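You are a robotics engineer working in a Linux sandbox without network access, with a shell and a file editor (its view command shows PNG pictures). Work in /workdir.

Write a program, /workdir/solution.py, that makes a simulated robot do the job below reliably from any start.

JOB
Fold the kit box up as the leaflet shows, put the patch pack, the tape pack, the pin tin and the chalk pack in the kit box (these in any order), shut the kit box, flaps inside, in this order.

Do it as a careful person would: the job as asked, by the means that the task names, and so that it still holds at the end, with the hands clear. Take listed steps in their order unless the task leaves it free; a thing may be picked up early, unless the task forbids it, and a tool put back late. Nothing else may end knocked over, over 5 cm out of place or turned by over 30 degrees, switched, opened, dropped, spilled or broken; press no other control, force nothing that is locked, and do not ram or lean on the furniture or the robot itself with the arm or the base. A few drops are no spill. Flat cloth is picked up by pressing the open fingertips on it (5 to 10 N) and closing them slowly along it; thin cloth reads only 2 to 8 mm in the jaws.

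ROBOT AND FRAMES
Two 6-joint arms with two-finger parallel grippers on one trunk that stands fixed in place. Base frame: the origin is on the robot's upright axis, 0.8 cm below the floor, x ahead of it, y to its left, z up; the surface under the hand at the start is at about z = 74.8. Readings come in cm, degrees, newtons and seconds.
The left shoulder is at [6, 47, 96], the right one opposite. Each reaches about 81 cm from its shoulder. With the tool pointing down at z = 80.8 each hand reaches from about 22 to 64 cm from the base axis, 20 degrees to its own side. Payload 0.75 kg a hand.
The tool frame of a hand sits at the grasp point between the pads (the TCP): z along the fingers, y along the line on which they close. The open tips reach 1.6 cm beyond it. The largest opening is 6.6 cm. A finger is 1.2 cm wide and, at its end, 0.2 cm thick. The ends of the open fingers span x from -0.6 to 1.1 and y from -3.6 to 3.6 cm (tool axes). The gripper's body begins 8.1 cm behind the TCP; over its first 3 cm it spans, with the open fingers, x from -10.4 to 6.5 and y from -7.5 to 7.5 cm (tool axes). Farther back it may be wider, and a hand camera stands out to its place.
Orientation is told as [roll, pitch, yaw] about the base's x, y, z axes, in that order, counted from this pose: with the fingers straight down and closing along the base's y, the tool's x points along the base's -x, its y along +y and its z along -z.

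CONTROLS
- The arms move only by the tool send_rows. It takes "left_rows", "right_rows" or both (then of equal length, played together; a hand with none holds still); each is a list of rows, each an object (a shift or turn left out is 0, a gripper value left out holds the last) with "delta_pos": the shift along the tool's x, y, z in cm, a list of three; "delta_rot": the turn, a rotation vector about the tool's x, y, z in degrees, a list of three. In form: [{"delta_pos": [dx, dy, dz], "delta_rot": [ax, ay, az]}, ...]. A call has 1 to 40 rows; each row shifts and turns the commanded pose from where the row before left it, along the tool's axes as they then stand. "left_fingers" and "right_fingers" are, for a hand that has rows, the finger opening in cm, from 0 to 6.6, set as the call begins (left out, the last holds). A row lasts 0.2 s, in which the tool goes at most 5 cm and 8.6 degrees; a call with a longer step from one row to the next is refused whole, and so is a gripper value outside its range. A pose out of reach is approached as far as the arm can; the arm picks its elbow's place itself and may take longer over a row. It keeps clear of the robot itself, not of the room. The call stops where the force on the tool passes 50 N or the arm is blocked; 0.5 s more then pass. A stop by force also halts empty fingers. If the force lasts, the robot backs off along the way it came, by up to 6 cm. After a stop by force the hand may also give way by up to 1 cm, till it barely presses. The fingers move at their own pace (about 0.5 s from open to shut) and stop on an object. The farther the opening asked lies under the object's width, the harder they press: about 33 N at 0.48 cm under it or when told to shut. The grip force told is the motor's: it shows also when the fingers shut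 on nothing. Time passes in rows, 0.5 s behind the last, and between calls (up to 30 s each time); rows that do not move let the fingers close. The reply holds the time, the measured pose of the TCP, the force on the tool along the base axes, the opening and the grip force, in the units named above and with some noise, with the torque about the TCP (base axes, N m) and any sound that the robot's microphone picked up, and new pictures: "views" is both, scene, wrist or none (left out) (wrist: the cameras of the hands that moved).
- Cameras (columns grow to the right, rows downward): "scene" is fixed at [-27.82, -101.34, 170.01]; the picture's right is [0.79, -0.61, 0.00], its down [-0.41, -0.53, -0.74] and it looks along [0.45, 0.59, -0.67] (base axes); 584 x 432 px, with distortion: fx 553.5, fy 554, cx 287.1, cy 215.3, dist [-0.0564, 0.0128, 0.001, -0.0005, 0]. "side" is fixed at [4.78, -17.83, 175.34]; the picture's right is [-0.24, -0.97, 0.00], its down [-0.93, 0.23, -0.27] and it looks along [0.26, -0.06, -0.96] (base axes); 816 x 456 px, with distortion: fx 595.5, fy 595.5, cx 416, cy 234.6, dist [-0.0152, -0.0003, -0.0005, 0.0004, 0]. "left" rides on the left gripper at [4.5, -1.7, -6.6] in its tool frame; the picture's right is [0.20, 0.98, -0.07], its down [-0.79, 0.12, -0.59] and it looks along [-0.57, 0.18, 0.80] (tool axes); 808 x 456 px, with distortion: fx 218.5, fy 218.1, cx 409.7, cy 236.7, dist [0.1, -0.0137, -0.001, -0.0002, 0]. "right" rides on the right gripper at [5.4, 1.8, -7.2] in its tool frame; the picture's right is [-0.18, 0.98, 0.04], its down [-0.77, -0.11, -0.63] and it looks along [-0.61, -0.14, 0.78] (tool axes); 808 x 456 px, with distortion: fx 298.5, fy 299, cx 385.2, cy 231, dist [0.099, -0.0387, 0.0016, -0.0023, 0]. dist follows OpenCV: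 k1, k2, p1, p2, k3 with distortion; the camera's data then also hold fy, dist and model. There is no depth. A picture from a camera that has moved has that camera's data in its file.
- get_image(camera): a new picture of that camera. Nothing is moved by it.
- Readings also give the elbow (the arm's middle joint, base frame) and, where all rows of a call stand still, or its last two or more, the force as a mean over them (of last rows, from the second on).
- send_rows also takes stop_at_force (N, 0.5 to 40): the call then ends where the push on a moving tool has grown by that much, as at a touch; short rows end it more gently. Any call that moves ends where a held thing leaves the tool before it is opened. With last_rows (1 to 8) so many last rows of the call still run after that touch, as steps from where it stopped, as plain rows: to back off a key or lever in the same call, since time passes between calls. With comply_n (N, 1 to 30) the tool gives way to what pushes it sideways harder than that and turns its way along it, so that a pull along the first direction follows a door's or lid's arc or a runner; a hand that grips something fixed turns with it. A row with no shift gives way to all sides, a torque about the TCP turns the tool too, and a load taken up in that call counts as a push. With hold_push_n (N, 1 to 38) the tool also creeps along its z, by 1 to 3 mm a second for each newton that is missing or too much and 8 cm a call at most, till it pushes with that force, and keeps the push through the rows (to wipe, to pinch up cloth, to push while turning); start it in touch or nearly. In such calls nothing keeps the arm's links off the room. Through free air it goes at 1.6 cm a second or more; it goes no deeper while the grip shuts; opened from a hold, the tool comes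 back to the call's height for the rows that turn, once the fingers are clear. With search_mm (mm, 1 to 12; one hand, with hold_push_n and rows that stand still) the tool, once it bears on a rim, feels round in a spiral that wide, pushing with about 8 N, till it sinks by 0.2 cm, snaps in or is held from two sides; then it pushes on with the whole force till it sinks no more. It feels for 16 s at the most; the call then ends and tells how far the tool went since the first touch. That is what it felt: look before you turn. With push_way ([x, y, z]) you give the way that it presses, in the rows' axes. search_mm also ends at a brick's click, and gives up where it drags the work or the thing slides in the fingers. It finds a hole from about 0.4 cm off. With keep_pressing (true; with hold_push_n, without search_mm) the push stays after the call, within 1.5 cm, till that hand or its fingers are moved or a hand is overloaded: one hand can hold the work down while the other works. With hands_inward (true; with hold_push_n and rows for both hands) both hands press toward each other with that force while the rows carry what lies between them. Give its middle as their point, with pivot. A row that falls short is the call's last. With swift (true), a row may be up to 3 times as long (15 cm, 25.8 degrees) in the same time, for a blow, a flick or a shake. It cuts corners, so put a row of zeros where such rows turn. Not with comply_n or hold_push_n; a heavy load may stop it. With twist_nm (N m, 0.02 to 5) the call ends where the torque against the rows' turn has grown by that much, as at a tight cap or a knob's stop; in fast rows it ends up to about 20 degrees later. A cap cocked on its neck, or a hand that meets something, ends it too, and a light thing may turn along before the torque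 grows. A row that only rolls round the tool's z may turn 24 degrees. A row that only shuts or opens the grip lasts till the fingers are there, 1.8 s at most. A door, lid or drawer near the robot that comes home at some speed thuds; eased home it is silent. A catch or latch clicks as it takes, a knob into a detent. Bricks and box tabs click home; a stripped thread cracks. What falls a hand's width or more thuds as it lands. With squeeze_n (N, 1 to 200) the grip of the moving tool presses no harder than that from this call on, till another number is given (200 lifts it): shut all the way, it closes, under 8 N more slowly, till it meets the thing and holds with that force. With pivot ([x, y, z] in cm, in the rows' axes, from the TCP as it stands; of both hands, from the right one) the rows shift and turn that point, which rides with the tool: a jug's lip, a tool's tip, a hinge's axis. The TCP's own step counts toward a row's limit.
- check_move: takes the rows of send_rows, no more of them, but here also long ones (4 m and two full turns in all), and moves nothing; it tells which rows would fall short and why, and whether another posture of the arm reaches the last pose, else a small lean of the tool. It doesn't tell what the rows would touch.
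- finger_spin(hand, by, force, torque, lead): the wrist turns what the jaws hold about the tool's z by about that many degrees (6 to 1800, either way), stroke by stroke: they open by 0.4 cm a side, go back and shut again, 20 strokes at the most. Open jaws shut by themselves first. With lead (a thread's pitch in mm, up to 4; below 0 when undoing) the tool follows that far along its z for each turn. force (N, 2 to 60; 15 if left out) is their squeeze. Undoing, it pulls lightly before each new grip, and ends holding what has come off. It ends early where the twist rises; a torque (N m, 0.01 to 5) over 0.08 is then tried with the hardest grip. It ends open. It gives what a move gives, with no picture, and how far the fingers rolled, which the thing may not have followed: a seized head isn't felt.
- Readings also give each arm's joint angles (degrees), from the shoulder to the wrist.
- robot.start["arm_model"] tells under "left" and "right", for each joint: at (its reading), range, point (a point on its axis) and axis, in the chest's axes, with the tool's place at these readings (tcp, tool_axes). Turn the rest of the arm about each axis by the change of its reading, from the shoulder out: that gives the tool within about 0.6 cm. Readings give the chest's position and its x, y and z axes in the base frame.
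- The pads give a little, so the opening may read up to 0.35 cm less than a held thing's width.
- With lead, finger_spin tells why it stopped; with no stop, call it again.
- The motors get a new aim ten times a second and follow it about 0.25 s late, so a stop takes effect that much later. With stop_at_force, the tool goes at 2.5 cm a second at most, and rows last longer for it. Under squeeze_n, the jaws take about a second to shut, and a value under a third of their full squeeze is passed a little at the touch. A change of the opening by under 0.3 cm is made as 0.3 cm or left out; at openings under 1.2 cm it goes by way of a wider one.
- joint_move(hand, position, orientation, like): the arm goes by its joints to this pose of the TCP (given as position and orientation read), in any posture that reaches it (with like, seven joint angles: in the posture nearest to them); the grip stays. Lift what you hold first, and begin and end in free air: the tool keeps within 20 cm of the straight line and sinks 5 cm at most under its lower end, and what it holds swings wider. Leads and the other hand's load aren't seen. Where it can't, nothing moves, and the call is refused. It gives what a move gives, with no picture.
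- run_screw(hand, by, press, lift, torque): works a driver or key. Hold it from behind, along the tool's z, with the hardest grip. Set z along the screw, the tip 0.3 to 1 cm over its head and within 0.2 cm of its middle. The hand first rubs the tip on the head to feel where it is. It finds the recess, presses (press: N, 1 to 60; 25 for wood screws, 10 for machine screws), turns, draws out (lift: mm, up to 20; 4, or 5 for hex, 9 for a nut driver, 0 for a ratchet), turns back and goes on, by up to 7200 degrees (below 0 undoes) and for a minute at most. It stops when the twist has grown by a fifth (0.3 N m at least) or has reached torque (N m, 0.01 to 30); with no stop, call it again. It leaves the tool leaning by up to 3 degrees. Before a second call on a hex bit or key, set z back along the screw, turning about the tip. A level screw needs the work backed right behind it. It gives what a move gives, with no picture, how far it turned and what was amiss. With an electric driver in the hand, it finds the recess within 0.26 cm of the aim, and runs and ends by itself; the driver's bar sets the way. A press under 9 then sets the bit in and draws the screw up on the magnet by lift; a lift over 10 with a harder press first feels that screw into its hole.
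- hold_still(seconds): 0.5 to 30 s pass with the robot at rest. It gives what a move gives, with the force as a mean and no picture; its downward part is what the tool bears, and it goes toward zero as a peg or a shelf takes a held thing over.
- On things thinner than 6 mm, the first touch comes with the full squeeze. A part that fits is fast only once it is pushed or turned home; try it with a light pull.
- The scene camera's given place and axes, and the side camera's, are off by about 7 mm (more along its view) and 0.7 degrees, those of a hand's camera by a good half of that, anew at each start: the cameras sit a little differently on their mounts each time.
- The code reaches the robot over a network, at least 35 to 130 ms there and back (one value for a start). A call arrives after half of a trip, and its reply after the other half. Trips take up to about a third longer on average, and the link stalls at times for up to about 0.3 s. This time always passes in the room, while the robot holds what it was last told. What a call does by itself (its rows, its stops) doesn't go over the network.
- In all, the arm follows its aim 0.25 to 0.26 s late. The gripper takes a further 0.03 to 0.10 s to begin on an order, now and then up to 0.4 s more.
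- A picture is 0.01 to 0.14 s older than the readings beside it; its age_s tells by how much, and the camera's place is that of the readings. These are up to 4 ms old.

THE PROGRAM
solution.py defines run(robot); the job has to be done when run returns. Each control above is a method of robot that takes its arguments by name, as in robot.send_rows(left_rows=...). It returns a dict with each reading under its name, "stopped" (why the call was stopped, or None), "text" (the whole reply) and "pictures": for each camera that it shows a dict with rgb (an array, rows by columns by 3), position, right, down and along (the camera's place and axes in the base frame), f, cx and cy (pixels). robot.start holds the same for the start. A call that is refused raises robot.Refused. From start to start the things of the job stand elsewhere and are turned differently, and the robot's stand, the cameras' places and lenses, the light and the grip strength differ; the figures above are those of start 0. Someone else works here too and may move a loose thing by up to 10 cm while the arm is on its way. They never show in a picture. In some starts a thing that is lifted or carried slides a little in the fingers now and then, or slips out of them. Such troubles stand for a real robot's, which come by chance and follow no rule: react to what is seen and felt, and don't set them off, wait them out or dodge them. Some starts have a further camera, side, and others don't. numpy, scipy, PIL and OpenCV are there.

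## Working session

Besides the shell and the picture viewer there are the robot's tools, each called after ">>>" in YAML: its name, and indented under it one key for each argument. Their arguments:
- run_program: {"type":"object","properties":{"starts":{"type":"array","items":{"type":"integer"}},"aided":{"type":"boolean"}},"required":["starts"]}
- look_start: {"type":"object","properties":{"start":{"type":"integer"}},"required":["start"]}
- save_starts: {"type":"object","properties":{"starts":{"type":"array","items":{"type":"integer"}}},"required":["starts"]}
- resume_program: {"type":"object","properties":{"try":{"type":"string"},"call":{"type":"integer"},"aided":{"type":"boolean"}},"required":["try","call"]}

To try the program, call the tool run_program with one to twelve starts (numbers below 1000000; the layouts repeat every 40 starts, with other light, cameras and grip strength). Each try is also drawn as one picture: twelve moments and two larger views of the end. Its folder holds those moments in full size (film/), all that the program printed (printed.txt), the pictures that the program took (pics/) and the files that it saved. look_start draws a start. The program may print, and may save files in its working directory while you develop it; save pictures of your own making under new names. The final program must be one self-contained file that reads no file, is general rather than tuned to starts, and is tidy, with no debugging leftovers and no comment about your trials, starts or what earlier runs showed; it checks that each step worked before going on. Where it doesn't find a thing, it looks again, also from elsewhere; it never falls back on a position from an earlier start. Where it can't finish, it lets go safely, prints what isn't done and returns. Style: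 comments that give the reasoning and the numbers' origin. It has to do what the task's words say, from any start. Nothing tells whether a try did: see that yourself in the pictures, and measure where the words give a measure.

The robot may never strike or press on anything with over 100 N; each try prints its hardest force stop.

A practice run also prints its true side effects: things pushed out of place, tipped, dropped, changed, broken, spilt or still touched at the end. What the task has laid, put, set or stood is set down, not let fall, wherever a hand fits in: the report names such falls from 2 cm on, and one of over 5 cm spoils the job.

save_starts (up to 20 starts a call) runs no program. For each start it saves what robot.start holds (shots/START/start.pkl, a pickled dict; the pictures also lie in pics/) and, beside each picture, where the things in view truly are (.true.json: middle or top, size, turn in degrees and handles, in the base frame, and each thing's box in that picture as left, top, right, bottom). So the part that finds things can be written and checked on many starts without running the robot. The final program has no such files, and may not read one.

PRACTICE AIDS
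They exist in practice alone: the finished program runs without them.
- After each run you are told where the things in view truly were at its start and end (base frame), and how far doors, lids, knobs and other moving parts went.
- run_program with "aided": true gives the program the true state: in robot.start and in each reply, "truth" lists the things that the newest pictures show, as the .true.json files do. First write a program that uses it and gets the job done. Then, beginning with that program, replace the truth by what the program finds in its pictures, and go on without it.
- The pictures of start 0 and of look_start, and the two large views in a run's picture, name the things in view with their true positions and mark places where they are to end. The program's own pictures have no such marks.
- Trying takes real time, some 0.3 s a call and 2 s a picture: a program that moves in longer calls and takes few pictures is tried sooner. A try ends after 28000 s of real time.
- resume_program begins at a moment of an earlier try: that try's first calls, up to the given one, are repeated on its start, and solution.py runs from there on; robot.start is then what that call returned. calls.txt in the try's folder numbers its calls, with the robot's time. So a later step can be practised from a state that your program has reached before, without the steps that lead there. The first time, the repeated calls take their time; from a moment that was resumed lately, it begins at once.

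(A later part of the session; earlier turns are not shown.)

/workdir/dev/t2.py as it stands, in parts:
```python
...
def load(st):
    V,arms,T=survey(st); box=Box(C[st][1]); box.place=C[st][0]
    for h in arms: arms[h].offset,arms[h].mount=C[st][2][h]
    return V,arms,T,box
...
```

```bash
cd /workdir && for f in e19 e20 e22 e25 e26 e29 e30 e31 e32; do echo "#### $f"; cat dev/$f.py; done
```

```text
#### e19
def run(robot):
    b=Fx(robot); t0=time.time(); out=np.array([0,1.,0])
    def U(a): return out*cs(a)[0]+UP*cs(a)[1]
    def K(Y,z,t,w): return b.P(out*Y+UP*z-U(-t)*w/2,frame(-U(90-t),U(-t)))
    b.see(); b.h='right'; b.hold_down([0,-4.5,0.28],17); b.see(); b.h=h='left'
    b.mv([K(17,12,20,6.6),K(16,4,45,6.6),K(14.8,0.8,45,6.6)],6.6); b.mv(K(12.3,0.9,45,6.6),step=0.6)
    P=[out*8.16+UP*0.15+U(f)*4.2+U(f-90)*0.15 for f in (40,55,70,90)]
    b.mv([K(p[1],p[2],45,6.6) for p in P],step=0.6); b.rep('fw')
    for z,t,w in ((3.8,45,4.6),(3.6,30,4.2),(3.4,22,4.0)):
        b.mv(K(8.5,z,t,max(w,1)),w,step=0.4,turn=3,still=2); b.rep('fork %s %s %s'%(z,t,w))
    b.pic('left')
    for i in range(6): b.wait(8); b.rep('wait')
    b.pic('left')
    for z,t,w in ((3.2,15,3.7),(3.0,5,3.4)):
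        b.mv(K(8.6,z,t,max(w,1)),w,step=0.4,turn=3,still=2); b.rep('fork %s %s %s'%(z,t,w))
        for i in range(3): b.wait(8); b.rep('wait')
    b.pic('left')
    for z,t,w in ((2.5,0,2.8),(1.5,0,2.4),(1.5,0,1.6),(1.5,0,0)):
        b.mv(K(8.5,z,t,max(w,1)),w,step=0.4,turn=3,still=2); b.rep('fork %s %s %s'%(z,t,w))
        b.wait(5); b.rep('wait')
    b.pic('left')
    b.grip(h,3); b.rep('open'); b.mv(K(9.3,10,0,3)); b.see('left')
    b.h='right'; b.let_go(); b.see()
    print('real',time.time()-t0)
#### e20
WARM=b''
def run(robot):
    b=Fx(robot); b.h=h='left'; b.rep('start')
    for N in (15,25,35,42,42):
        b.reg(N); b.mv(b.aim(h),still=2); b.rep('push %d'%N); b.wait(4); b.rep('wait'); print([l for l in b.last['text'].split('\n') if 'sound' in l or 'click' in l])
    for sq in (20,12):
        b.grip(h,0,squeeze_n=sq)
        for i in range(2): b.reg(42); b.mv(b.aim(h),still=2); b.rep('sq %d'%sq); b.wait(4); b.rep('wait')
    b.F[h]*=0; b.mv(b.aim(h)); b.grip(h,3); b.rep('open'); p,R=b.aim(h); b.mv((p+UP*8,R)); b.see('left')
    b.h='right'; b.let_go(); b.see()
#### e22
def run(robot):
    b=Fx(robot); h='right'; X=np.array([1.,0,0]); Y=np.array([0,1.,0]); b.see()
    p0,R0=b.cmd[h]
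    def chk(p,R):
        P=[(p0,R0),(p+UP*15,R),(p,R)]
        r=robot.check_move(right_rows=[{'delta_pos':(a[1].T@(c[0]-a[0])).tolist(),'delta_rot':np.degrees(Rot.from_matrix(a[1].T@c[1]).as_rotvec()).tolist()} for a,c in zip(P,P[1:])]); return r
    t0=time.time()
    for x in (28,23): r=chk(np.array([x,-29,75.5]),frame(-UP,-X)); print(x,{k:v for k,v in r.items() if k!='pictures'},time.time()-t0)
    b.h='left'; b.take(); b.carry([40,-5],5); b.h=h
    b.lever(np.array([-8.2,-22.7,0]),-X,6.6,1.8,1,T=6); b.crease([-8.2,-22.7,0],-X,1,2.4)
    b.crease([8.2,-22.7,0],X,-1,3.6,top=35,v=0)
    b.lever(np.array([0,-28.8,0]),-Y,6.6,1.6,-1,T=6); b.crease([0,-28.8,0],-Y,-1,2.3,v=0)
    b.crease([0,-28.8,0],-Y,-1,4.0,top=32,v=0)
#### e25
WARM=b''
def run(robot):
    b=Fx(robot); b.h=h='left'; b.rep('start')
    for N in (15,25,35,42,42):
        b.reg(N); b.mv(b.aim(h),still=2); b.wait(4)
    for sq in (20,12,12):
        b.grip(h,0,squeeze_n=sq)
        for i in range(2): b.reg(42); b.mv(b.aim(h),still=2); b.wait(4); b.rep('sq %d'%sq); print({k:v for k,v in b.last.items() if not k.startswith(('left','right','truth','text','chest','pictures'))})
    b.F[h]*=0; b.mv(b.aim(h)); b.grip(h,3); b.rep('open'); p,R=b.aim(h); b.mv((p+UP*8,R)); b.see('left')
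    b.h='right'; b.let_go(); b.mv(b.P([0,-22,14],frame(-UP,[1,0,0]))); b.h=h
    b.anchor(b.P([0,7.0,5.9],tiltX(-45,-1)),6.6,15,5); b.rep('press')
    for N in (25,35,45,45): b.reg(N); b.mv(b.aim(h),still=2); b.wait(4); b.rep('push %d'%N)
    b.pic('left'); b.let_go(); b.rep('free'); b.mv(b.P([0,20,16],tiltX(-45,-1)))
    b.h='right'; b.mv([b.P([0,-10,14],frame(-UP,[0,1,0])),b.P([4,0,12],tiltX(0,-1)),b.P([4,5,1.5],tiltX(40,-1))],2); b.pic('right'); b.mv(b.P([4,0,12],tiltX(0,-1)))
#### e26
def run(robot):
    b=Fx(robot); h='right'; b.see()
    X=np.array([1.,0,0]); Y=np.array([0,1.,0])
    b.h='left'; b.take(); b.F['left']=-UP*5; b.carry([40,-5],5); b.h=h
    for sx in (1,-1):
        def E(a,z=2.5): c,s=cs(a); return b.P(np.array([8.65*sx,-7.81,z])+4.3*np.array([-s*sx,-c,0])+0.5*np.array([c*sx,-s,0]),frame(-UP,[-c*sx,s,0]))
        b.mv([E(45,10),E(45)],0); b.mv([E(a) for a in range(55,160,10)],step=1); b.rep('ear'); b.wait(8); b.mv([E(a) for a in range(145,75,-10)]+[E(80,10)]); b.rep('free')
    b.lever(np.array([-8.2,-22.7,0]),-X,6.6,1.8,1,T=6); b.crease([-8.2,-22.7,0],-X,1,2.5,v=0)
    b.lever(np.array([8.2,-22.7,0]),X,6.6,1.8,-1,T=6); b.crease([8.2,-22.7,0],X,-1,2.5,v=0)
    b.lever(np.array([0,-28.8,0]),-Y,6.6,1.6,-1,T=6); b.crease([0,-28.8,0],-Y,-1,2.3,v=0)
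    b.crease([0,-28.8,0],-Y,-1,4.3,top=30,v=0)
    b.h='left'; b.F['left']=-UP*8; b.mv(b.aim('left')); b.h=h
    def G(a): return b.P(b.lidpt(a,a,9,2.3,-8.15),tiltX(42-a*0.55))
    p,R=G(0); b.mv([(p+UP*9,R),G(0)],2.0,settle=1); b.grip(h,0,n=5,squeeze_n=10); b.rep('grip')
    for a in (10,20,35,50,70,90): b.mv([G(x) for x in (a-5,a)],step=0.8); b.rep('bw %d'%a)
    b.wait(8); b.rep('held'); b.mv([G(x) for x in range(85,54,-5)]); b.rep('back'); b.grip(h,2); p,R=b.aim(h); b.mv((p+UP*12,R)); b.see()
    b.mv(b.P([0,-27,26],tiltX(30)))
    b.h='left'; b.F['left']*=0; b.grip('left',3); b.let_go(); b.anchor(b.P([0,7.3,6.0],tiltX(-50,-1)),6.6,18,6); b.rep('hold'); b.h=h
    def C(bw,tot,t=30,d=-0.6): return b.P(b.lidpt(bw,tot,11.5,d),tiltX(t))
    b.mv(C(45,45,d=-1),5)
    for L in (((54,54),(60,67),(66,80)),((72,95),(78,110)),((84,122),(88,135)),((90,143),(91,150))):
        b.mv([C(*x) for x in L],step=0.8); b.rep('close %s'%(L[-1],))
    b.pic('left'); b.mv(C(82,150),step=0.4); b.rep('pull')
    b.h='left'; b.F['left']*=0; p,R=b.aim('left'); b.mv([(p+UP*0.7,R),(p+UP*1+b.B[:,1]*6,R)]); b.pic('left'); b.h=h
    for x in ((82,158),(82,166),(86,173),(90,180)): b.mv(C(*x),step=0.4); b.rep('close %s'%(x,)); b.pic('left')
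    for N in (10,20): b.reg(N); b.mv(C(93,180),still=3); b.rep('press')
    b.let_go(); b.see(); b.wait(15); b.see(); b.pic('left')
#### e29
def run(robot):
    b=Fx(robot); h='right'; b.see()
    X=np.array([1.,0,0]); Y=np.array([0,1.,0]); b.sync('right'); b.sync('left')
    b.h='left'; b.take(); b.F['left']=-UP*5; b.carry([40,-5],5); b.h=h
    for sx in (1,-1):
        def E(a,z=2.5): c,s=cs(a); return b.P(np.array([8.65*sx,-7.81,z])+4.3*np.array([-s*sx,-c,0])+0.9*np.array([c*sx,-s,0]),frame([0,.25,-1],[1,0,0]))
        b.mv([E(45,10),E(45)],0); b.mv([E(a) for a in range(55,160,10)],step=1); b.rep('ear'); b.wait(8); b.mv([E(a) for a in range(145,75,-10)]+[E(80,10)]); b.rep('free')
    b.mv([b.P([0,-20,12],frame(-UP,[0,1,0]))]); b.see()
    b.lever(np.array([-8.2,-22.7,0]),-X,6.6,1.8,1,T=6); p,R=b.aim(h); b.mv([(p+UP*9,R),b.P([0,-20,12],frame(-UP,[0,1,0]))]); b.see()
    b.lever(np.array([8.2,-22.7,0]),X,6.6,1.7,-1,T=6); p,R=b.aim(h); b.mv([(p+UP*9,R),b.P([0,-20,12],frame(-UP,[0,1,0]))]); b.see()
    b.lever(np.array([0,-28.8,0]),-Y,6.6,1.6,-1,T=6); b.crease([0,-28.8,0],-Y,-1,2.3,v=0)
    b.crease([0,-28.8,0],-Y,-1,4.3,top=30,v=0)
    b.h='left'; b.carry([38,-5],0); b.F['left']=-UP*8; b.mv(b.aim('left')); b.h=h
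    R=tiltX(50,1)
    b.mv([b.P([11.2,-31,9],R),b.P([11.2,-30,1],R)],0); b.mv(b.P([11.2,-25,0.9],R),step=0.8); b.rep('under')
    for a,s,x,d in ((10,10.5,11.2,0.7),(20,10,11.2,0.7),(28,10,9,0),(30,11,4,-.5),(30,12,0,-.5)):
        b.mv(b.P(b.lidpt(a*1.2,a,s,d,x),R),step=0.8); b.rep('up %d'%a)
    def C(bw,tot,t=50,d=-0.5,s=12): return b.P(b.lidpt(bw,tot,s,d),tiltX(t,1))
    for L in (((40,30),(45,45)),((52,60),(58,75),(64,90)),((80,105),(90,125),(90,138))):
        b.mv([C(*x) for x in L],5,step=0.8); b.rep('lift %s'%(L[-1],))
    b.wait(8); b.mv([C(85,120),C(64,90),C(52,65),C(45,50)],step=1); b.see()
    b.mv(b.P([3,-30,16],tiltX(30,1))); b.h='left'; b.carry([35,-4.5],-30); b.h=h
    def G(sx,bw,tot,x,d,s=10,up=0): 
        t=sx*20; return b.P(b.lidpt(bw,tot,s,d,sx*x)+UP*up,frame([-sx*cs(25)[1],cs(25)[0]*cs(t)[1],-cs(25)[0]*cs(t)[0]],[sx,0.15,0]))
    b.mv([b.P([12,-25,16],tiltX(30,1)),G(1,55,80,14,-1)],0)
    b.h='left'; b.F['left']*=0; b.grip('left',3); b.let_go(); b.mv([b.P([-12,8,16],tiltX(-10,-1)@Rz(0.5)),G(-1,55,80,14.5,8),G(-1,55,80,14,-1)],0); b.see(); b.pic('left'); b.pic('scene')
    for k in ((55,82,12.5,1),(56,86,10.5,2),(58,90,9,2.7),(62,95,7.9,2.9),(75,110,7.9,2.9),(88,125,7.9,2.9),(90,135,7.9,2.9),(90,145,7.9,2.9),(90,155,7.9,2.9)):
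        b.go(left=G(-1,*k),right=G(1,*k),step=0.8); b.rep('sq %s'%(k,))
    b.pic('scene'); b.wait(6); k=(90,155,11,2.9); b.go(left=G(-1,*k),right=G(1,*k),step=0.6); b.see(); b.wait(10); b.see()
    b.go(left=G(-1,*k,up=14),right=G(1,*k,up=14)); b.mv(b.P([-3,20,18],tiltX(-30,-1))); b.h=h; b.see()
    b.mv([C(90,150,20,d=-6),C(90,150,20)],5)
    for x in ((88,160,20),(88,168,20),(90,175,20),(90,180,20),(90,182,20)): b.mv(C(*x),step=0.4); b.rep('close %s'%(x,))
    b.wait(10); b.let_go(); b.mv(b.P([0,-20,18],tiltX(20))); b.see()
    for i in range(4): b.wait(30); b.see()
    b.pic('left'); b.pic('scene')
#### e30
def run(robot):
    b=Fx(robot); h='right'; b.see()
    X=np.array([1.,0,0]); Y=np.array([0,1.,0]); M=b.P([0,-20,12],frame(-UP,[0,1,0]))
    crease2(b,[-8.2,-22.7,0],-X,1,2.5,4.4,40,100); b.mv(M); crease2(b,[8.2,-22.7,0],X,-1,2.5,4.4,40,100)
    b.h='left'; b.F['left']=-UP*8; b.mv(b.aim('left')); b.h=h
    def G(a,x=8.2): return b.P(b.lidpt(a*1.1,a,10,2.3,x),tiltX(42-a,-1))
    p,R=G(0,9.6); b.mv([(p+UP*9,R),(p,R)],4.0,settle=1); b.mv(G(0,9),1.0,squeeze_n=12);  b.mv(G(0),0,squeeze_n=12,still=4); b.rep('grip'); assert b.last['right_opening']>0.1
    for a in (10,20,35,50): b.mv([G(x) for x in (a-5,a)],step=0.8); b.rep('bw %d'%a); assert b.last['right_opening']>0.1
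    b.wait(6); b.mv([G(x) for x in (45,40,35,30)]); b.rep('back'); b.mv(G(30,9.5),3.5); p,R=b.aim(h); b.mv((p+UP*12,R)); b.see()
    b.mv([b.P([0,-24,22],frame(-UP,[0,1,0])),b.P([0,-33,22],tiltX(20)),b.P([0,-33,5],tiltX(50)),b.P([0,-24,5],tiltX(50))],5)
    def C(bw,tot,t=50,d=-0.5,s=12): return b.P(b.lidpt(bw,tot,s,d),tiltX(t,1))
    for L in (((40,30),(45,45)),((52,60),(58,75),(64,90)),((80,105),(90,125),(90,138))):
        b.mv([C(*x) for x in L],5,step=0.8); b.rep('lift %s'%(L[-1],))
    b.wait(8); b.mv([C(85,120),C(64,90),C(52,65),C(45,50)],step=1); b.see()
    b.mv(b.P([3,-30,16],tiltX(30,1))); b.h='left'; b.carry([35,-4.5],-30); b.h=h
    def G(sx,bw,tot,x,d,s=10,up=0): 
        t=sx*20; return b.P(b.lidpt(bw,tot,s,d,sx*x)+UP*up,frame([-sx*cs(25)[1],cs(25)[0]*cs(t)[1],-cs(25)[0]*cs(t)[0]],[sx,0.15,0]))
    b.mv([b.P([12,-25,16],tiltX(30,1)),G(1,55,80,14,-1)],0)
    b.h='left'; b.F['left']*=0; b.grip('left',3); b.let_go(); b.mv([b.P([-12,8,16],tiltX(-10,-1)@Rz(0.5)),G(-1,55,80,14.5,8),G(-1,55,80,14,-1)],0); b.see(); b.pic('left'); b.pic('scene')
    for k in ((55,82,12.5,1),(56,86,10.5,2),(58,90,9,2.7),(62,95,7.9,2.9),(75,110,7.9,2.9),(88,125,7.9,2.9),(90,135,7.9,2.9),(90,145,7.9,2.9),(90,155,7.9,2.9)):
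        b.go(left=G(-1,*k),right=G(1,*k),step=0.8); b.rep('sq %s'%(k,))
    b.pic('scene'); b.wait(6); k=(90,155,11,2.9); b.go(left=G(-1,*k),right=G(1,*k),step=0.6); b.see(); b.wait(10); b.see()
    b.go(left=G(-1,*k,up=14),right=G(1,*k,up=14)); b.mv(b.P([-3,20,18],tiltX(-30,-1))); b.h=h; b.see()
    b.mv([C(90,150,20,d=-6),C(90,150,20)],5)
    for x in ((88,160,20),(88,168,20),(90,175,20),(90,180,20),(90,182,20)): b.mv(C(*x),step=0.4); b.rep('close %s'%(x,))
    b.wait(10); b.let_go(); b.mv(b.P([0,-20,18],tiltX(20))); b.see()
    for i in range(4): b.wait(30); b.see()
    b.pic('left'); b.pic('scene')
#### e31
def run(robot):
    b=Fx(robot); h='right'; b.see()
    b.mv([b.P([0,-24,22],frame(-UP,[0,1,0])),b.P([0,-34,15],tiltX(20)),b.P([0,-33,1.5],tiltX(50)),b.P([0,-26.5,1.0],tiltX(50))],5)
    b.mv([b.P(b.lidpt(a,a,13,-1),tiltX(50)) for a in (12,20,28)],step=1); b.rep('under')
    def C(bw,tot,t=50,d=-0.5,s=12): return b.P(b.lidpt(bw,tot,s,d),tiltX(t,1))
    for L in (((40,30),(45,45)),((52,60),(58,75),(64,90)),((80,105),(90,125),(90,138))):
        b.mv([C(*x) for x in L],5,step=0.8); b.rep('lift %s'%(L[-1],))
    b.wait(8); b.mv([C(85,120),C(64,90),C(52,65),C(45,45)],step=1); b.see()
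    b.mv(b.P([3,-30,16],tiltX(30,1))); b.h='left'; b.carry([35,-4.5],-30); b.h=h
    T={t['name']:t.get('now') for c in ('side','scene') for t in b.pic(c)['truth']}; B0=T.get('kit box back wall') or 50; T0=B0+(T.get('kit box lid') or 22); print(B0,T0); assert T0>50
    def G(sx,bw,tot,x,d,s=10,up=0): 
        t=sx*20; return b.P(b.lidpt(bw,tot,s,d,sx*x)+UP*up,frame([-sx*cs(25)[1],cs(25)[0]*cs(t)[1],-cs(25)[0]*cs(t)[0]],[sx,0.15,0]))
    b.mv([b.P([12,-25,16],tiltX(30,1)),G(1,B0,T0,14,-1)],0)
    b.h='left'; b.F['left']*=0; b.grip('left',3); b.let_go(); b.mv([b.P([-12,8,16],tiltX(-10,-1)@Rz(0.5)),G(-1,55,80,14.5,8),G(-1,B0,T0,14,-1)],0); b.see(); b.pic('left'); b.pic('scene')
    for k in ((B0,T0,12,2.5),(B0,T0,10,2.7),(B0,T0,7.9,2.9),(62,95,7.9,2.9),(75,110,7.9,2.9),(88,125,7.9,2.9),(90,135,7.9,2.9),(90,145,7.9,2.9),(90,155,7.9,2.9)):
        b.go(left=G(-1,*k),right=G(1,*k),step=0.8); b.rep('sq %s'%(k,))
    b.pic('scene'); b.wait(6); k=(90,155,11,2.9); b.go(left=G(-1,*k),right=G(1,*k),step=0.6); b.see(); b.wait(10); b.see()
    b.go(left=G(-1,*k,up=14),right=G(1,*k,up=14)); b.mv(b.P([-3,20,18],tiltX(-30,-1))); b.h=h; b.see()
    b.mv([C(90,150,20,d=-6),C(90,150,20)],5)
    for x in ((88,160,20),(88,168,20),(90,175,20),(90,180,20),(90,182,20)): b.mv(C(*x),step=0.4); b.rep('close %s'%(x,))
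    b.wait(10); b.let_go(); b.mv(b.P([0,-20,18],tiltX(20))); b.see()
    for i in range(4): b.wait(30); b.see()
    b.pic('left'); b.pic('scene')
#### e32
def run(robot):
    b=Fx(robot); h='right'; b.see(); b.sync(h); b.sync('left'); print(np.degrees(b.q[h]))
    def C(bw,tot,t=20,d=-0.3,s=9): return b.P(b.lidpt(bw,tot,s,d),tiltX(t,1)@Rz(-1.2))
    def L(tot,a,u=2.3): return b.P(b.lidpt(90,tot,15.35+u*cs(a)[0]+0.5,u*cs(a)[1]),tiltX(-55,-1))
    b.mv([C(90,146,d=-4),C(90,146)],0,settle=1); b.rep('on'); b.mv(C(90,158),step=0.4); b.rep('down')
    b.h='left'; p,R=L(158,80); b.mv([(p+b.B[:,1]*5+UP*3,R),(p,R),L(158,112)],3,step=1); b.rep('tuck'); b.pic('left'); b.h=h
    b.go(left=L(168,108),right=C(90,168),step=0.4); b.rep('in'); b.pic('left')
    b.h='left'; p,R=b.aim('left'); b.mv((p+b.B[:,1]*7+UP*6,R)); b.h=h
    for x in (174,180,184): b.mv(C(90,x),step=0.4); b.rep('close %s'%(x,))
    b.reg(10); b.mv(C(90,184)); b.rep('press')
    b.wait(10); b.let_go(); b.mv(b.P([0,-20,18],tiltX(20)@Rz(-1.2))); b.see()
    for i in range(3): b.wait(30); b.rep('wait')
    b.pic('left'); b.pic('scene')
```

View /workdir/start0/pics/000_scene.png

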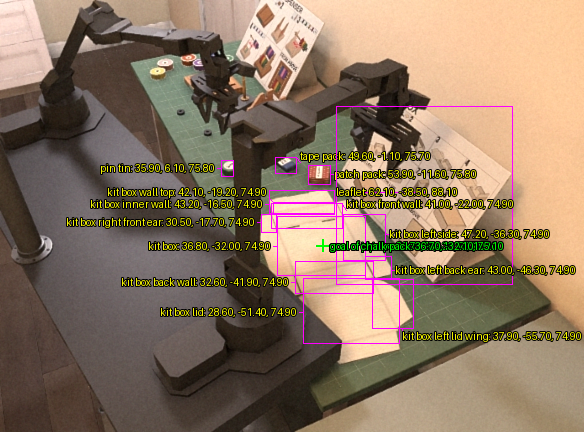

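View /workdir/start0/pics/000_side.png

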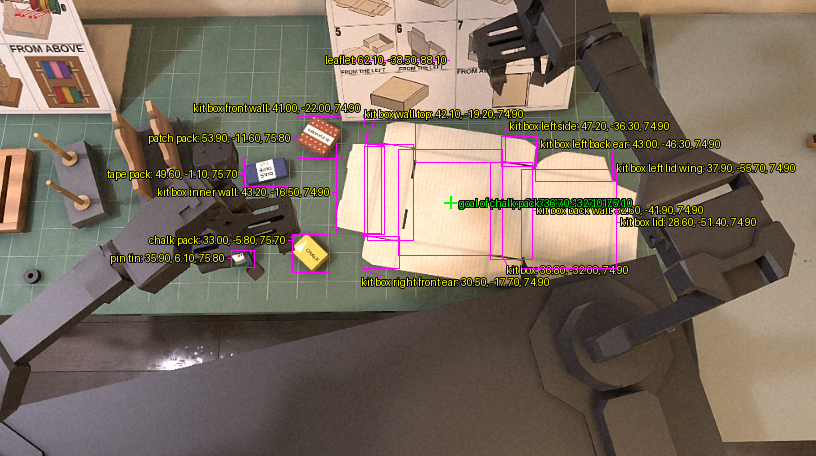

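```bash
cd /workdir && time python3 dev/t3.py; ls runs | tail -20; python3 -c "
import json
d=json.load(open('shots/21/pics/000_scene.true.json'))
for t in d['things']: print(t)
" | cut -c1-260
```

```text
40 patch [ 0.07 -0.19] -1 [-0.23 -0.23] 40 tape  [-0.02  0.06] -1 [-0.2 -0.4] 40 chalk [ 0.02 -0.29] -2 [0.15 0.01] 40 pin t [ 0.03 -0.09] 24 [ 0.05 -0.15] 2.6 0.2
53 patch [-0.11 -0.06] 0 [0.38 0.14] 53 tape  [-0.36  0.  ] -4 [ 0.02 -0.04] 53 chalk [-0.11 -0.03] 0 [0.1  0.24] 53 pin t [0.15 0.09] -4 [-0.22 -0.22] 2.5 0.3
44 patch [ 0.01 -0.1 ] -2 [ 0.06 -0.02] 44 tape  [-0.08  0.03] -1 [ 0.02 -0.02] 44 chalk [-0.16 -0.07] -1 [0.35 0.5 ] 44 pin t [-0.04 -0.1 ] -20 [-0.14 -0.42] 2.7 0.3
66 patch [ 0.01 -0.16] 0 [ 0.21 -0.09] 66 tape  [-0.19 -0.  ] -1 [-0.3 -0.1] 66 chalk [-0.03 -0.26] -1 [-0.04  0.36] 66 pin t [-0.13  0.03] -4 [ 0.05 -0.15] 2.4 0.2
74 patch [-0.05 -0.18] 1 [0.09 0.06] 74 tape  [-0.02 -0.07] -1 [-0.14 -0.15] 74 chalk [ 0.01 -0.38] -4 [0.2  0.32] 74 pin t [-0.25 -0.27] 40 [-0.67 -0.67] 2.5 0.2
51 patch [ 0.06 -0.1 ] 0 [0.4 0.2] 51 tape  [-0.15  0.11] 0 [-0.17 -0.48] 51 chalk [-0.   -0.23] 1 [0.23 0.29] 51 pin t [ 0.01 -0.09] 14 [0.06 0.06] 2.7 0.3
031_start21
032_start21
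033_start21
034_start21
035_start21
036_start21
037_start21
038_start21
039_start21
040_start21
041_start21
042_start21
043_start21
044_start40
044_start44
044_start51
044_start53
044_start66
044_start74
044_start75
{'name': 'kit box', 'centre': [38.5, -10.6, 73.6], 'size': [17.3, 16.3, 0.3], 'yaw': 170.0, 'tilt': 0, 'foot_top_z': [73.4, 73.7], 'box': [228, 195, 330, 283]}
{'name': 'patch pack', 'centre': [35.7, 28.8, 74.5], 'size': [5.2, 5.2, 2.1], 'yaw': 119.0, 'tilt': 0, 'foot_top_z': [73.4, 75.6], 'box': [334, 117, 354, 135]}
{'name': 'kit box inside', 'top': [38.5, -10.7, 73.7], 'size': [14.6, 12.6], 'yaw': 170.0}
{'name': 'tape pack', 'centre': [48.7, 17.7, 74.3], 'size': [8.1, 4.0, 1.7], 'yaw': -111.0, 'tilt': 0, 'foot_top_z': [73.4, 75.2], 'box': [353, 157, 386, 182]}
{'name': 'pin tin', 'centre': [60.0, 18.8, 74.4], 'size': [4.4, 4.4, 2.0], 'yaw': 78.0, 'tilt': 0, 'foot_top_z': [73.4, 75.4], 'box': [403, 175, 422, 193]}
{'name': 'chalk pack', 'centre': [56.2, 28.8, 74.4], 'size': [5.2, 3.8, 1.8], 'yaw': -41.0, 'tilt': 0, 'foot_top_z': [73.4, 75.3], 'box': [401, 142, 424, 164]}
{'name': 'kit box right side', 'centre': [27.4, -8.5, 73.6], 'moves': 'turns', 'axis': [0.18, 0.98, 0.0], 'pivot': [30.0, -9.0, 73.6], 'now': -0.0, 'shut_open': [90.0, 0.0], 'box': [213, 185, 274, 237]}
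{'name': 'kit box front wall', 'centre': [40.5, 0.1, 73.6], 'moves': 'turns', 'axis': [0.98, -0.18, 0.0], 'pivot': [40.0, -2.5, 73.6], 'now': -0.0, 'shut_open': [90.0, 0.0], 'box': [274, 182, 344, 233]}
{'name': 'kit box right front ear', 'centre': [29.4, 2.0, 73.6], 'handles': [[30.2, 4.2, 73.6]], 'moves': 'turns', 'axis': [0.98, -0.18, 0.0], 'pivot': [28.8, -0.8, 73.6], 'now': -0.0, 'shut_open': [90.0, 0.0], 'box': [259, 173, 289, 195]}
{'name': 'kit box wall top', 'centre': [41.0, 3.0, 73.6], 'moves': 'turns', 'axis': [0.98, -0.18, 0.0], 'pivot': [41.0, 2.7, 73.6], 'now': -0.0, 'shut_open': [90.0, 0.0], 'box': [290, 182, 344, 218]}
{'name': 'kit box inner wall', 'centre': [41.6, 5.9, 73.6], 'handles': [[41.9, 7.7, 73.6]], 'moves': 'turns', 'axis': [0.98, -0.18, 0.0], 'pivot': [41.1, 3.3, 73.6], 'now': -0.0, 'shut_open': [90.0, 0.0], 'box': [291, 170, 356, 217]}
{'name': 'kit box back wall', 'centre': [36.6, -21.2, 73.6], 'moves': 'turns', 'axis': [-0.98, 0.18, 0.0], 'pivot': [37.1, -18.6, 73.6], 'now': -0.0, 'shut_open': [90.0, 0.0], 'box': [211, 238, 284, 299]}
{'name': 'kit box right back ear', 'centre': [25.5, -19.1, 73.6], 'handles': [[25.5, -21.4, 73.6]], 'moves': 'turns', 'axis': [-0.98, 0.18, 0.0], 'pivot': [26.0, -16.2, 73.6], 'now': 0.0, 'shut_open': [90.0, 0.0], 'box': [198, 225, 228, 254]}
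{'name': 'kit box left side', 'centre': [49.7, -12.6, 73.6], 'moves': 'turns', 'axis': [-0.18, -0.98, 0.0], 'pivot': [47.1, -12.1, 73.6], 'now': -0.0, 'shut_open': [90.0, 0.0], 'box': [285, 234, 347, 296]}
{'name': 'side wall', 'centre': [50.2, 37.9, 79.5], 'size': [0.9, 13.4, 9.6], 'yaw': -90.0, 'tilt': 0, 'foot_top_z': [74.6, 84.3], 'box': [382, 96, 436, 130]}
{'name': 'kit box left front ear', 'centre': [51.6, -2.0, 73.6], 'handles': [[51.0, 0.4, 73.6]], 'moves': 'turns', 'axis': [0.98, -0.18, 0.0], 'pivot': [51.1, -4.9, 73.6], 'now': -0.0, 'shut_open': [90.0, 0.0], 'box': [330, 218, 358, 246]}
real	0m23.861s
user	0m21.654s
sys	0m1.468s
```

View /workdir/pics/m.png

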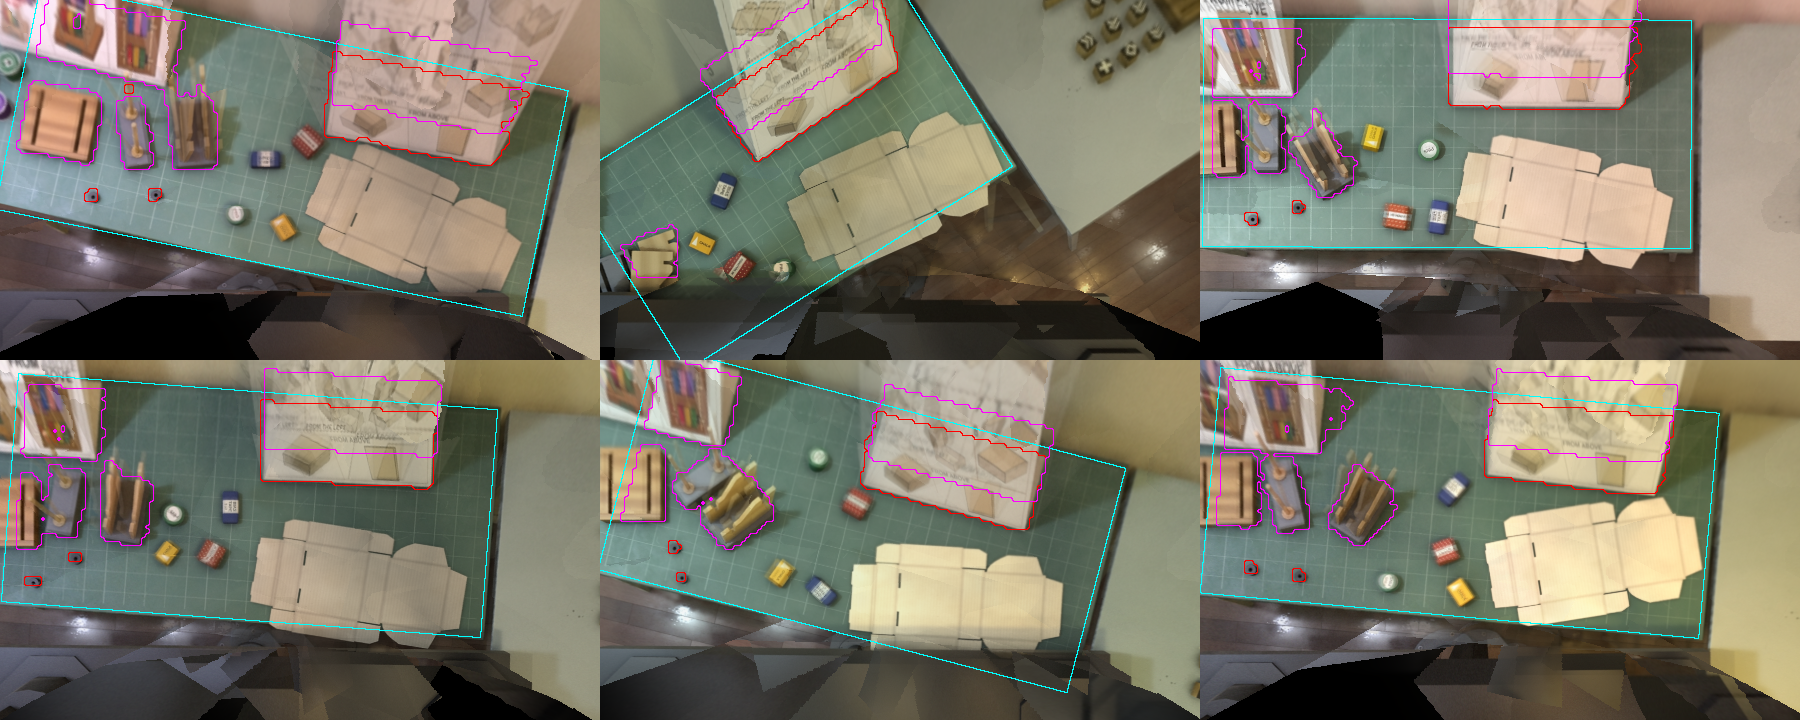

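```bash
cd /workdir && grep -l "fork" runs/*/printed.txt; cat dev/e24.py; f=$(grep -l "fork" runs/*/printed.txt | tail -1); cut -c1-150 $f | head -60; grep -l "click" runs/*/printed.txt
```

```text
runs/023_start21/printed.txt
runs/024_start21/printed.txt
runs/025_start21/printed.txt
runs/026_start21/printed.txt
WARM=b''
def run(robot):
    b=Fx(robot); b.h=h='left'; b.rep('start')
    for sq,n in ((12,5),(8,3),(5,2)):
        b.grip(h,0,squeeze_n=sq)
        for i in range(n): b.reg(40); b.mv(b.aim(h),still=2); b.wait(4); b.rep('sq %d'%sq)
    b.F[h]*=0; b.mv(b.at(h)); b.grip(h,3); b.rep('open'); p,R=b.aim(h); b.mv((p+UP*8,R)); b.see('left')
    b.h='right'; b.let_go(); b.see()
    b.mv(b.P([0,-22,14],frame(-UP,[1,0,0])))
    b.h='left'; b.mv(b.P([0,3,9],frame([0,-.1,-1],[0,1,0])),0); b.mv(b.P([0,3,3],frame([0,-.2,-1],[0,1,0]))); b.pic('left')
  see box [35.4, -8.7, 73.6] y175.0 t0 fw=22 lbe=75 lfe=75 ls=76 rbe=61 rfe=79 rs=75
anchor 6.55 0.1 [ 0. -1. 19.] [-0.03  0.1  -0.1 ] 
  see box [35.4, -8.7, 73.6] y175.0 t0 fw=22 lbe=74 lfe=75 ls=76 rbe=61 rfe=79 rs=75 wt=4
fw 6.59 0.2 [-5.  7.  4.] [ 0.12  0.22 -0.15] box [35.5, -8.7, 73.6] y175.0 t0 fw=84 iw=74 lbe=74 lfe=88 ls=74 rbe=61 rfe=88 rs=74 wt=4
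fork 3.8 45 4.6 4.6 0.6 [1. 0. 3.] [ 0.3   0.17 -0.05] box [35.5, -8.8, 73.6] y175.0 t0 fw=82 iw=79 lbe=74 lfe=87 ls=75 rbe=61 rfe=87 rs=75 wt=4
fork 3.6 30 4.2 4.26 1.5 [-1.  2.  6.] [ 0.27 -0.38  0.78] box [35.5, -8.8, 73.6] y175.0 t0 fw=91 iw=80 lbe=74 lfe=100 ls=76 rbe=61 rfe=100 rs=76 wt=3
fork 3.4 22 4.0 4.05 3.2 [-3.  3. 10.] [ 0.28 -0.62  1.26] box [35.5, -8.8, 73.6] y175.0 t0 fw=93 iw=82 lbe=73 lfe=105 ls=77 rbe=61 rfe=104 rs=77 wt=4
wait 4.01 2.0 [-3.  4.  8.] [ 0.29 -0.54  1.08] box [35.5, -8.8, 73.6] y175.0 t0 fw=92 iw=87 lbe=73 lfe=103 ls=78 rbe=61 rfe=103 rs=78 wt=4
wait 4.01 1.8 [-2.  2.  7.] [ 0.35 -0.41  0.87] box [35.5, -8.8, 73.6] y175.0 t0 fw=92 iw=89 lbe=73 lfe=102 ls=79 rbe=61 rfe=102 rs=79 wt=4
wait 3.99 1.1 [-2.  2.  6.] [ 0.33 -0.39  0.77] box [35.5, -8.8, 73.6] y175.0 t0 fw=91 iw=91 lbe=73 lfe=102 ls=80 rbe=61 rfe=102 rs=80 wt=5
wait 3.97 1.0 [-2.  2.  4.] [ 0.31 -0.37  0.67] box [35.5, -8.8, 73.6] y175.0 t0 fw=91 iw=93 lbe=73 lfe=101 ls=81 rbe=61 rfe=101 rs=81 wt=5
wait 3.95 0.0 [-0.  2.  5.] [ 0.32 -0.34  0.66] box [35.5, -8.8, 73.6] y175.0 t0 fw=90 iw=95 lbe=73 lfe=100 ls=81 rbe=61 rfe=100 rs=81 wt=6
wait 3.95 0.6 [-1.  1.  4.] [ 0.3  -0.32  0.56] box [35.5, -8.8, 73.6] y175.0 t0 fw=90 iw=96 lbe=73 lfe=99 ls=82 rbe=61 rfe=99 rs=82 wt=6
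fork 3.2 15 3.7 3.74 2.5 [-2.  3.  8.] [ 0.31 -0.53  0.98] box [35.5, -8.8, 73.6] y175.0 t0 fw=91 iw=99 lbe=73 lfe=100 ls=83 rbe=61 rfe=100 rs=83 wt=5
wait 3.67 0.0 [-1.  1.  3.] [ 0.34 -0.24  0.45] box [35.5, -8.8, 73.6] y175.0 t0 fw=90 iw=108 lbe=73 lfe=90 ls=82 rbe=61 rfe=90 rs=82 wt=8
wait 3.67 0.3 [-1.  2.  3.] [ 0.31 -0.22  0.44] box [35.5, -8.8, 73.6] y175.0 t0 fw=90 iw=108 lbe=73 lfe=90 ls=82 rbe=61 rfe=90 rs=82 wt=8
wait 3.67 0.2 [-1.  2.  3.] [ 0.31 -0.22  0.44] box [35.5, -8.8, 73.6] y175.0 t0 fw=90 iw=109 lbe=73 lfe=90 ls=82 rbe=61 rfe=90 rs=82 wt=8
fork 3.0 5 3.4 3.36 0.2 [-3.  5.  8.] [ 0.33 -0.35  1.03] box [35.5, -8.8, 73.6] y175.0 t0 fw=90 iw=111 lbe=73 lfe=91 ls=83 rbe=61 rfe=91 rs=83 wt=11
wait 3.34 0.1 [-1.  3.  4.] [ 0.29 -0.19  0.67] box [35.5, -8.8, 73.6] y175.0 t0 fw=90 iw=115 lbe=73 lfe=91 ls=84 rbe=61 rfe=91 rs=84 wt=12
wait 3.34 0.0 [-2.  2.  5.] [ 0.29 -0.19  0.67] box [35.5, -8.8, 73.6] y175.0 t0 fw=90 iw=116 lbe=73 lfe=91 ls=84 rbe=61 rfe=91 rs=84 wt=12
wait 3.34 0.1 [-1.  2.  6.] [ 0.29 -0.19  0.67] box [35.5, -8.8, 73.6] y175.0 t0 fw=90 iw=116 lbe=73 lfe=91 ls=84 rbe=61 rfe=91 rs=84 wt=12
fork 2.5 0 2.8 2.87 3.3 [-4.  5. 10.] [ 0.29 -0.39  1.15] box [35.5, -8.7, 73.6] y175.0 t0 fw=90 iw=119 lbe=73 lfe=90 ls=84 rbe=61 rfe=90 rs=84 wt=15
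wait 2.75 0.0 [-3.  4.  9.] [ 0.28 -0.31  0.95] box [35.5, -8.8, 73.6] y175.0 t0 fw=90 iw=122 lbe=73 lfe=90 ls=85 rbe=61 rfe=90 rs=85 wt=16
fork 1.5 0 2.4 2.49 4.6 [-4.  6. 21.] [ 0.36 -0.44  1.8 ] box [35.5, -8.8, 73.6] y175.0 t0 fw=90 iw=126 lbe=73 lfe=90 ls=86 rbe=61 rfe=90 rs=86 wt=18
wait 2.39 1.7 [ 1. -0. 11.] [ 0.42 -0.36  1.04] box [35.5, -8.8, 73.6] y175.0 t0 fw=90 iw=126 lbe=73 lfe=90 ls=87 rbe=61 rfe=90 rs=87 wt=26
fork 1.5 0 1.6 1.86 13.2 [ 7. -9.  0.] [ 0.39 -0.51  0.95] box [35.4, -8.7, 73.6] y175.0 t0 fw=90 iw=125 lbe=73 lfe=90 ls=87 rbe=61 rfe=90 rs=87 wt=35
wait 1.75 9.4 [ 6. -7.  2.] [ 0.44 -0.4   0.9 ] box [35.4, -8.7, 73.6] y175.0 t0 fw=90 iw=125 lbe=73 lfe=90 ls=87 rbe=61 rfe=90 rs=87 wt=38
fork 1.5 0 0 1.06 27.4 [ 4. -5.  1.] [ 0.4  -0.43  0.95] box [35.4, -8.7, 73.6] y175.0 t0 fw=91 iw=125 lbe=73 lfe=90 ls=88 rbe=61 rfe=90 rs=88 wt=49
wait 0.8 32.4 [ 6. -9.  3.] [ 0.39 -0.25  0.85] box [35.4, -8.7, 73.6] y175.0 t0 fw=90 iw=122 lbe=73 lfe=90 ls=88 rbe=61 rfe=90 rs=88 wt=58
open 3.0 0.4 [0. 0. 1.] [ 0.39 -0.31  0.9 ] box [35.4, -8.7, 73.6] y175.0 t0 fw=89 iw=113 lbe=73 lfe=90 ls=88 rbe=61 rfe=90 rs=88 wt=47
  see box [35.4, -8.7, 73.6] y175.0 t0 fw=52 iw=75 lbe=73 lfe=80 ls=80 rbe=61 rfe=80 rs=79 wt=31
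  see box [35.4, -8.8, 73.6] y175.0 t0 fw=52 iw=75 lbe=73 lfe=80 ls=80 rbe=61 rfe=80 rs=79 wt=31
real 210.79095840454102
runs/033_start21/printed.txt
```

```bash
cd /workdir && grep -B1 "!!" runs/0[1-4]*/printed.txt | cut -c1-200 | head -50; head -5 runs/044_start40/calls.txt; ls runs/044_start40; du -sh runs; df -h /workdir | tail -1; cat runs/044_start40/printed.txt
```

```text
runs/017_start21/printed.txt-close 55 2.05 2.7 [ 5.  5. -3.] [ 0.11  0.1  -0.02] [ 0.   -0.11  0.02] box [38.4, -10.6, 73.7] y170.0 t1 ls=50
runs/017_start21/printed.txt:  !! ['stopped in row 2 (right hand): the force on the tool passed its limit at 50 N (the readings are from after the stop); the commanded pose is now the measured one']
--
runs/020_start21/printed.txt-ear 127 1.41 0.0 [ 4.  5. 20.] [-0.01  0.18 -0.13] 
runs/020_start21/printed.txt:  !! ['stopped in row 2 (right hand): the held thing left the tool; the commanded pose is now the measured one']
--
runs/021_start21/printed.txt-ear 113 3.21 1.3 [ 3.  4. 10.] [-0.31  0.19 -0.07] box [34.4, -25.8, 73.6] y151.0 t0 fw=-1 iw=74 lfe=69 ls=77 rfe=44 rs=94 wt=3
runs/021_start21/printed.txt:  !! ['stopped in row 3 (right hand): the held thing left the tool; the commanded pose is now the measured one']
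--
runs/033_start21/printed.txt-{'stopped': None, 't': 581.6}
runs/033_start21/printed.txt:  !! ['heard: click, click']
--
runs/039_start21/printed.txt-held 0.25 12.1 [-1.  1. 18.] [-0.31 -0.05 -0.43] box [39.7,-4.4,73.6] y-175.0 t0 bw=-0 fw=90 iw=88 lfe=90 ls=90 l=0 lf=103 rlw=125 rs=90 wt=93
runs/039_start21/printed.txt:  !! ['stopped in row 2 (right hand): the force on the tool passed its limit at 56 N (the reading']
1 1.6 s send_rows
2 2.4 s joint_move
3 3.2 s send_rows
4 6.0 s send_rows
5 6.8 s joint_move
calls.txt
film
film.png
pics
printed.txt
solution.py
views.pkl
1.3G	runs
/dev/vda        252G  3.1G   79G   4% /
left 16
right 202
right 246
196.9 113.52050280570984
```

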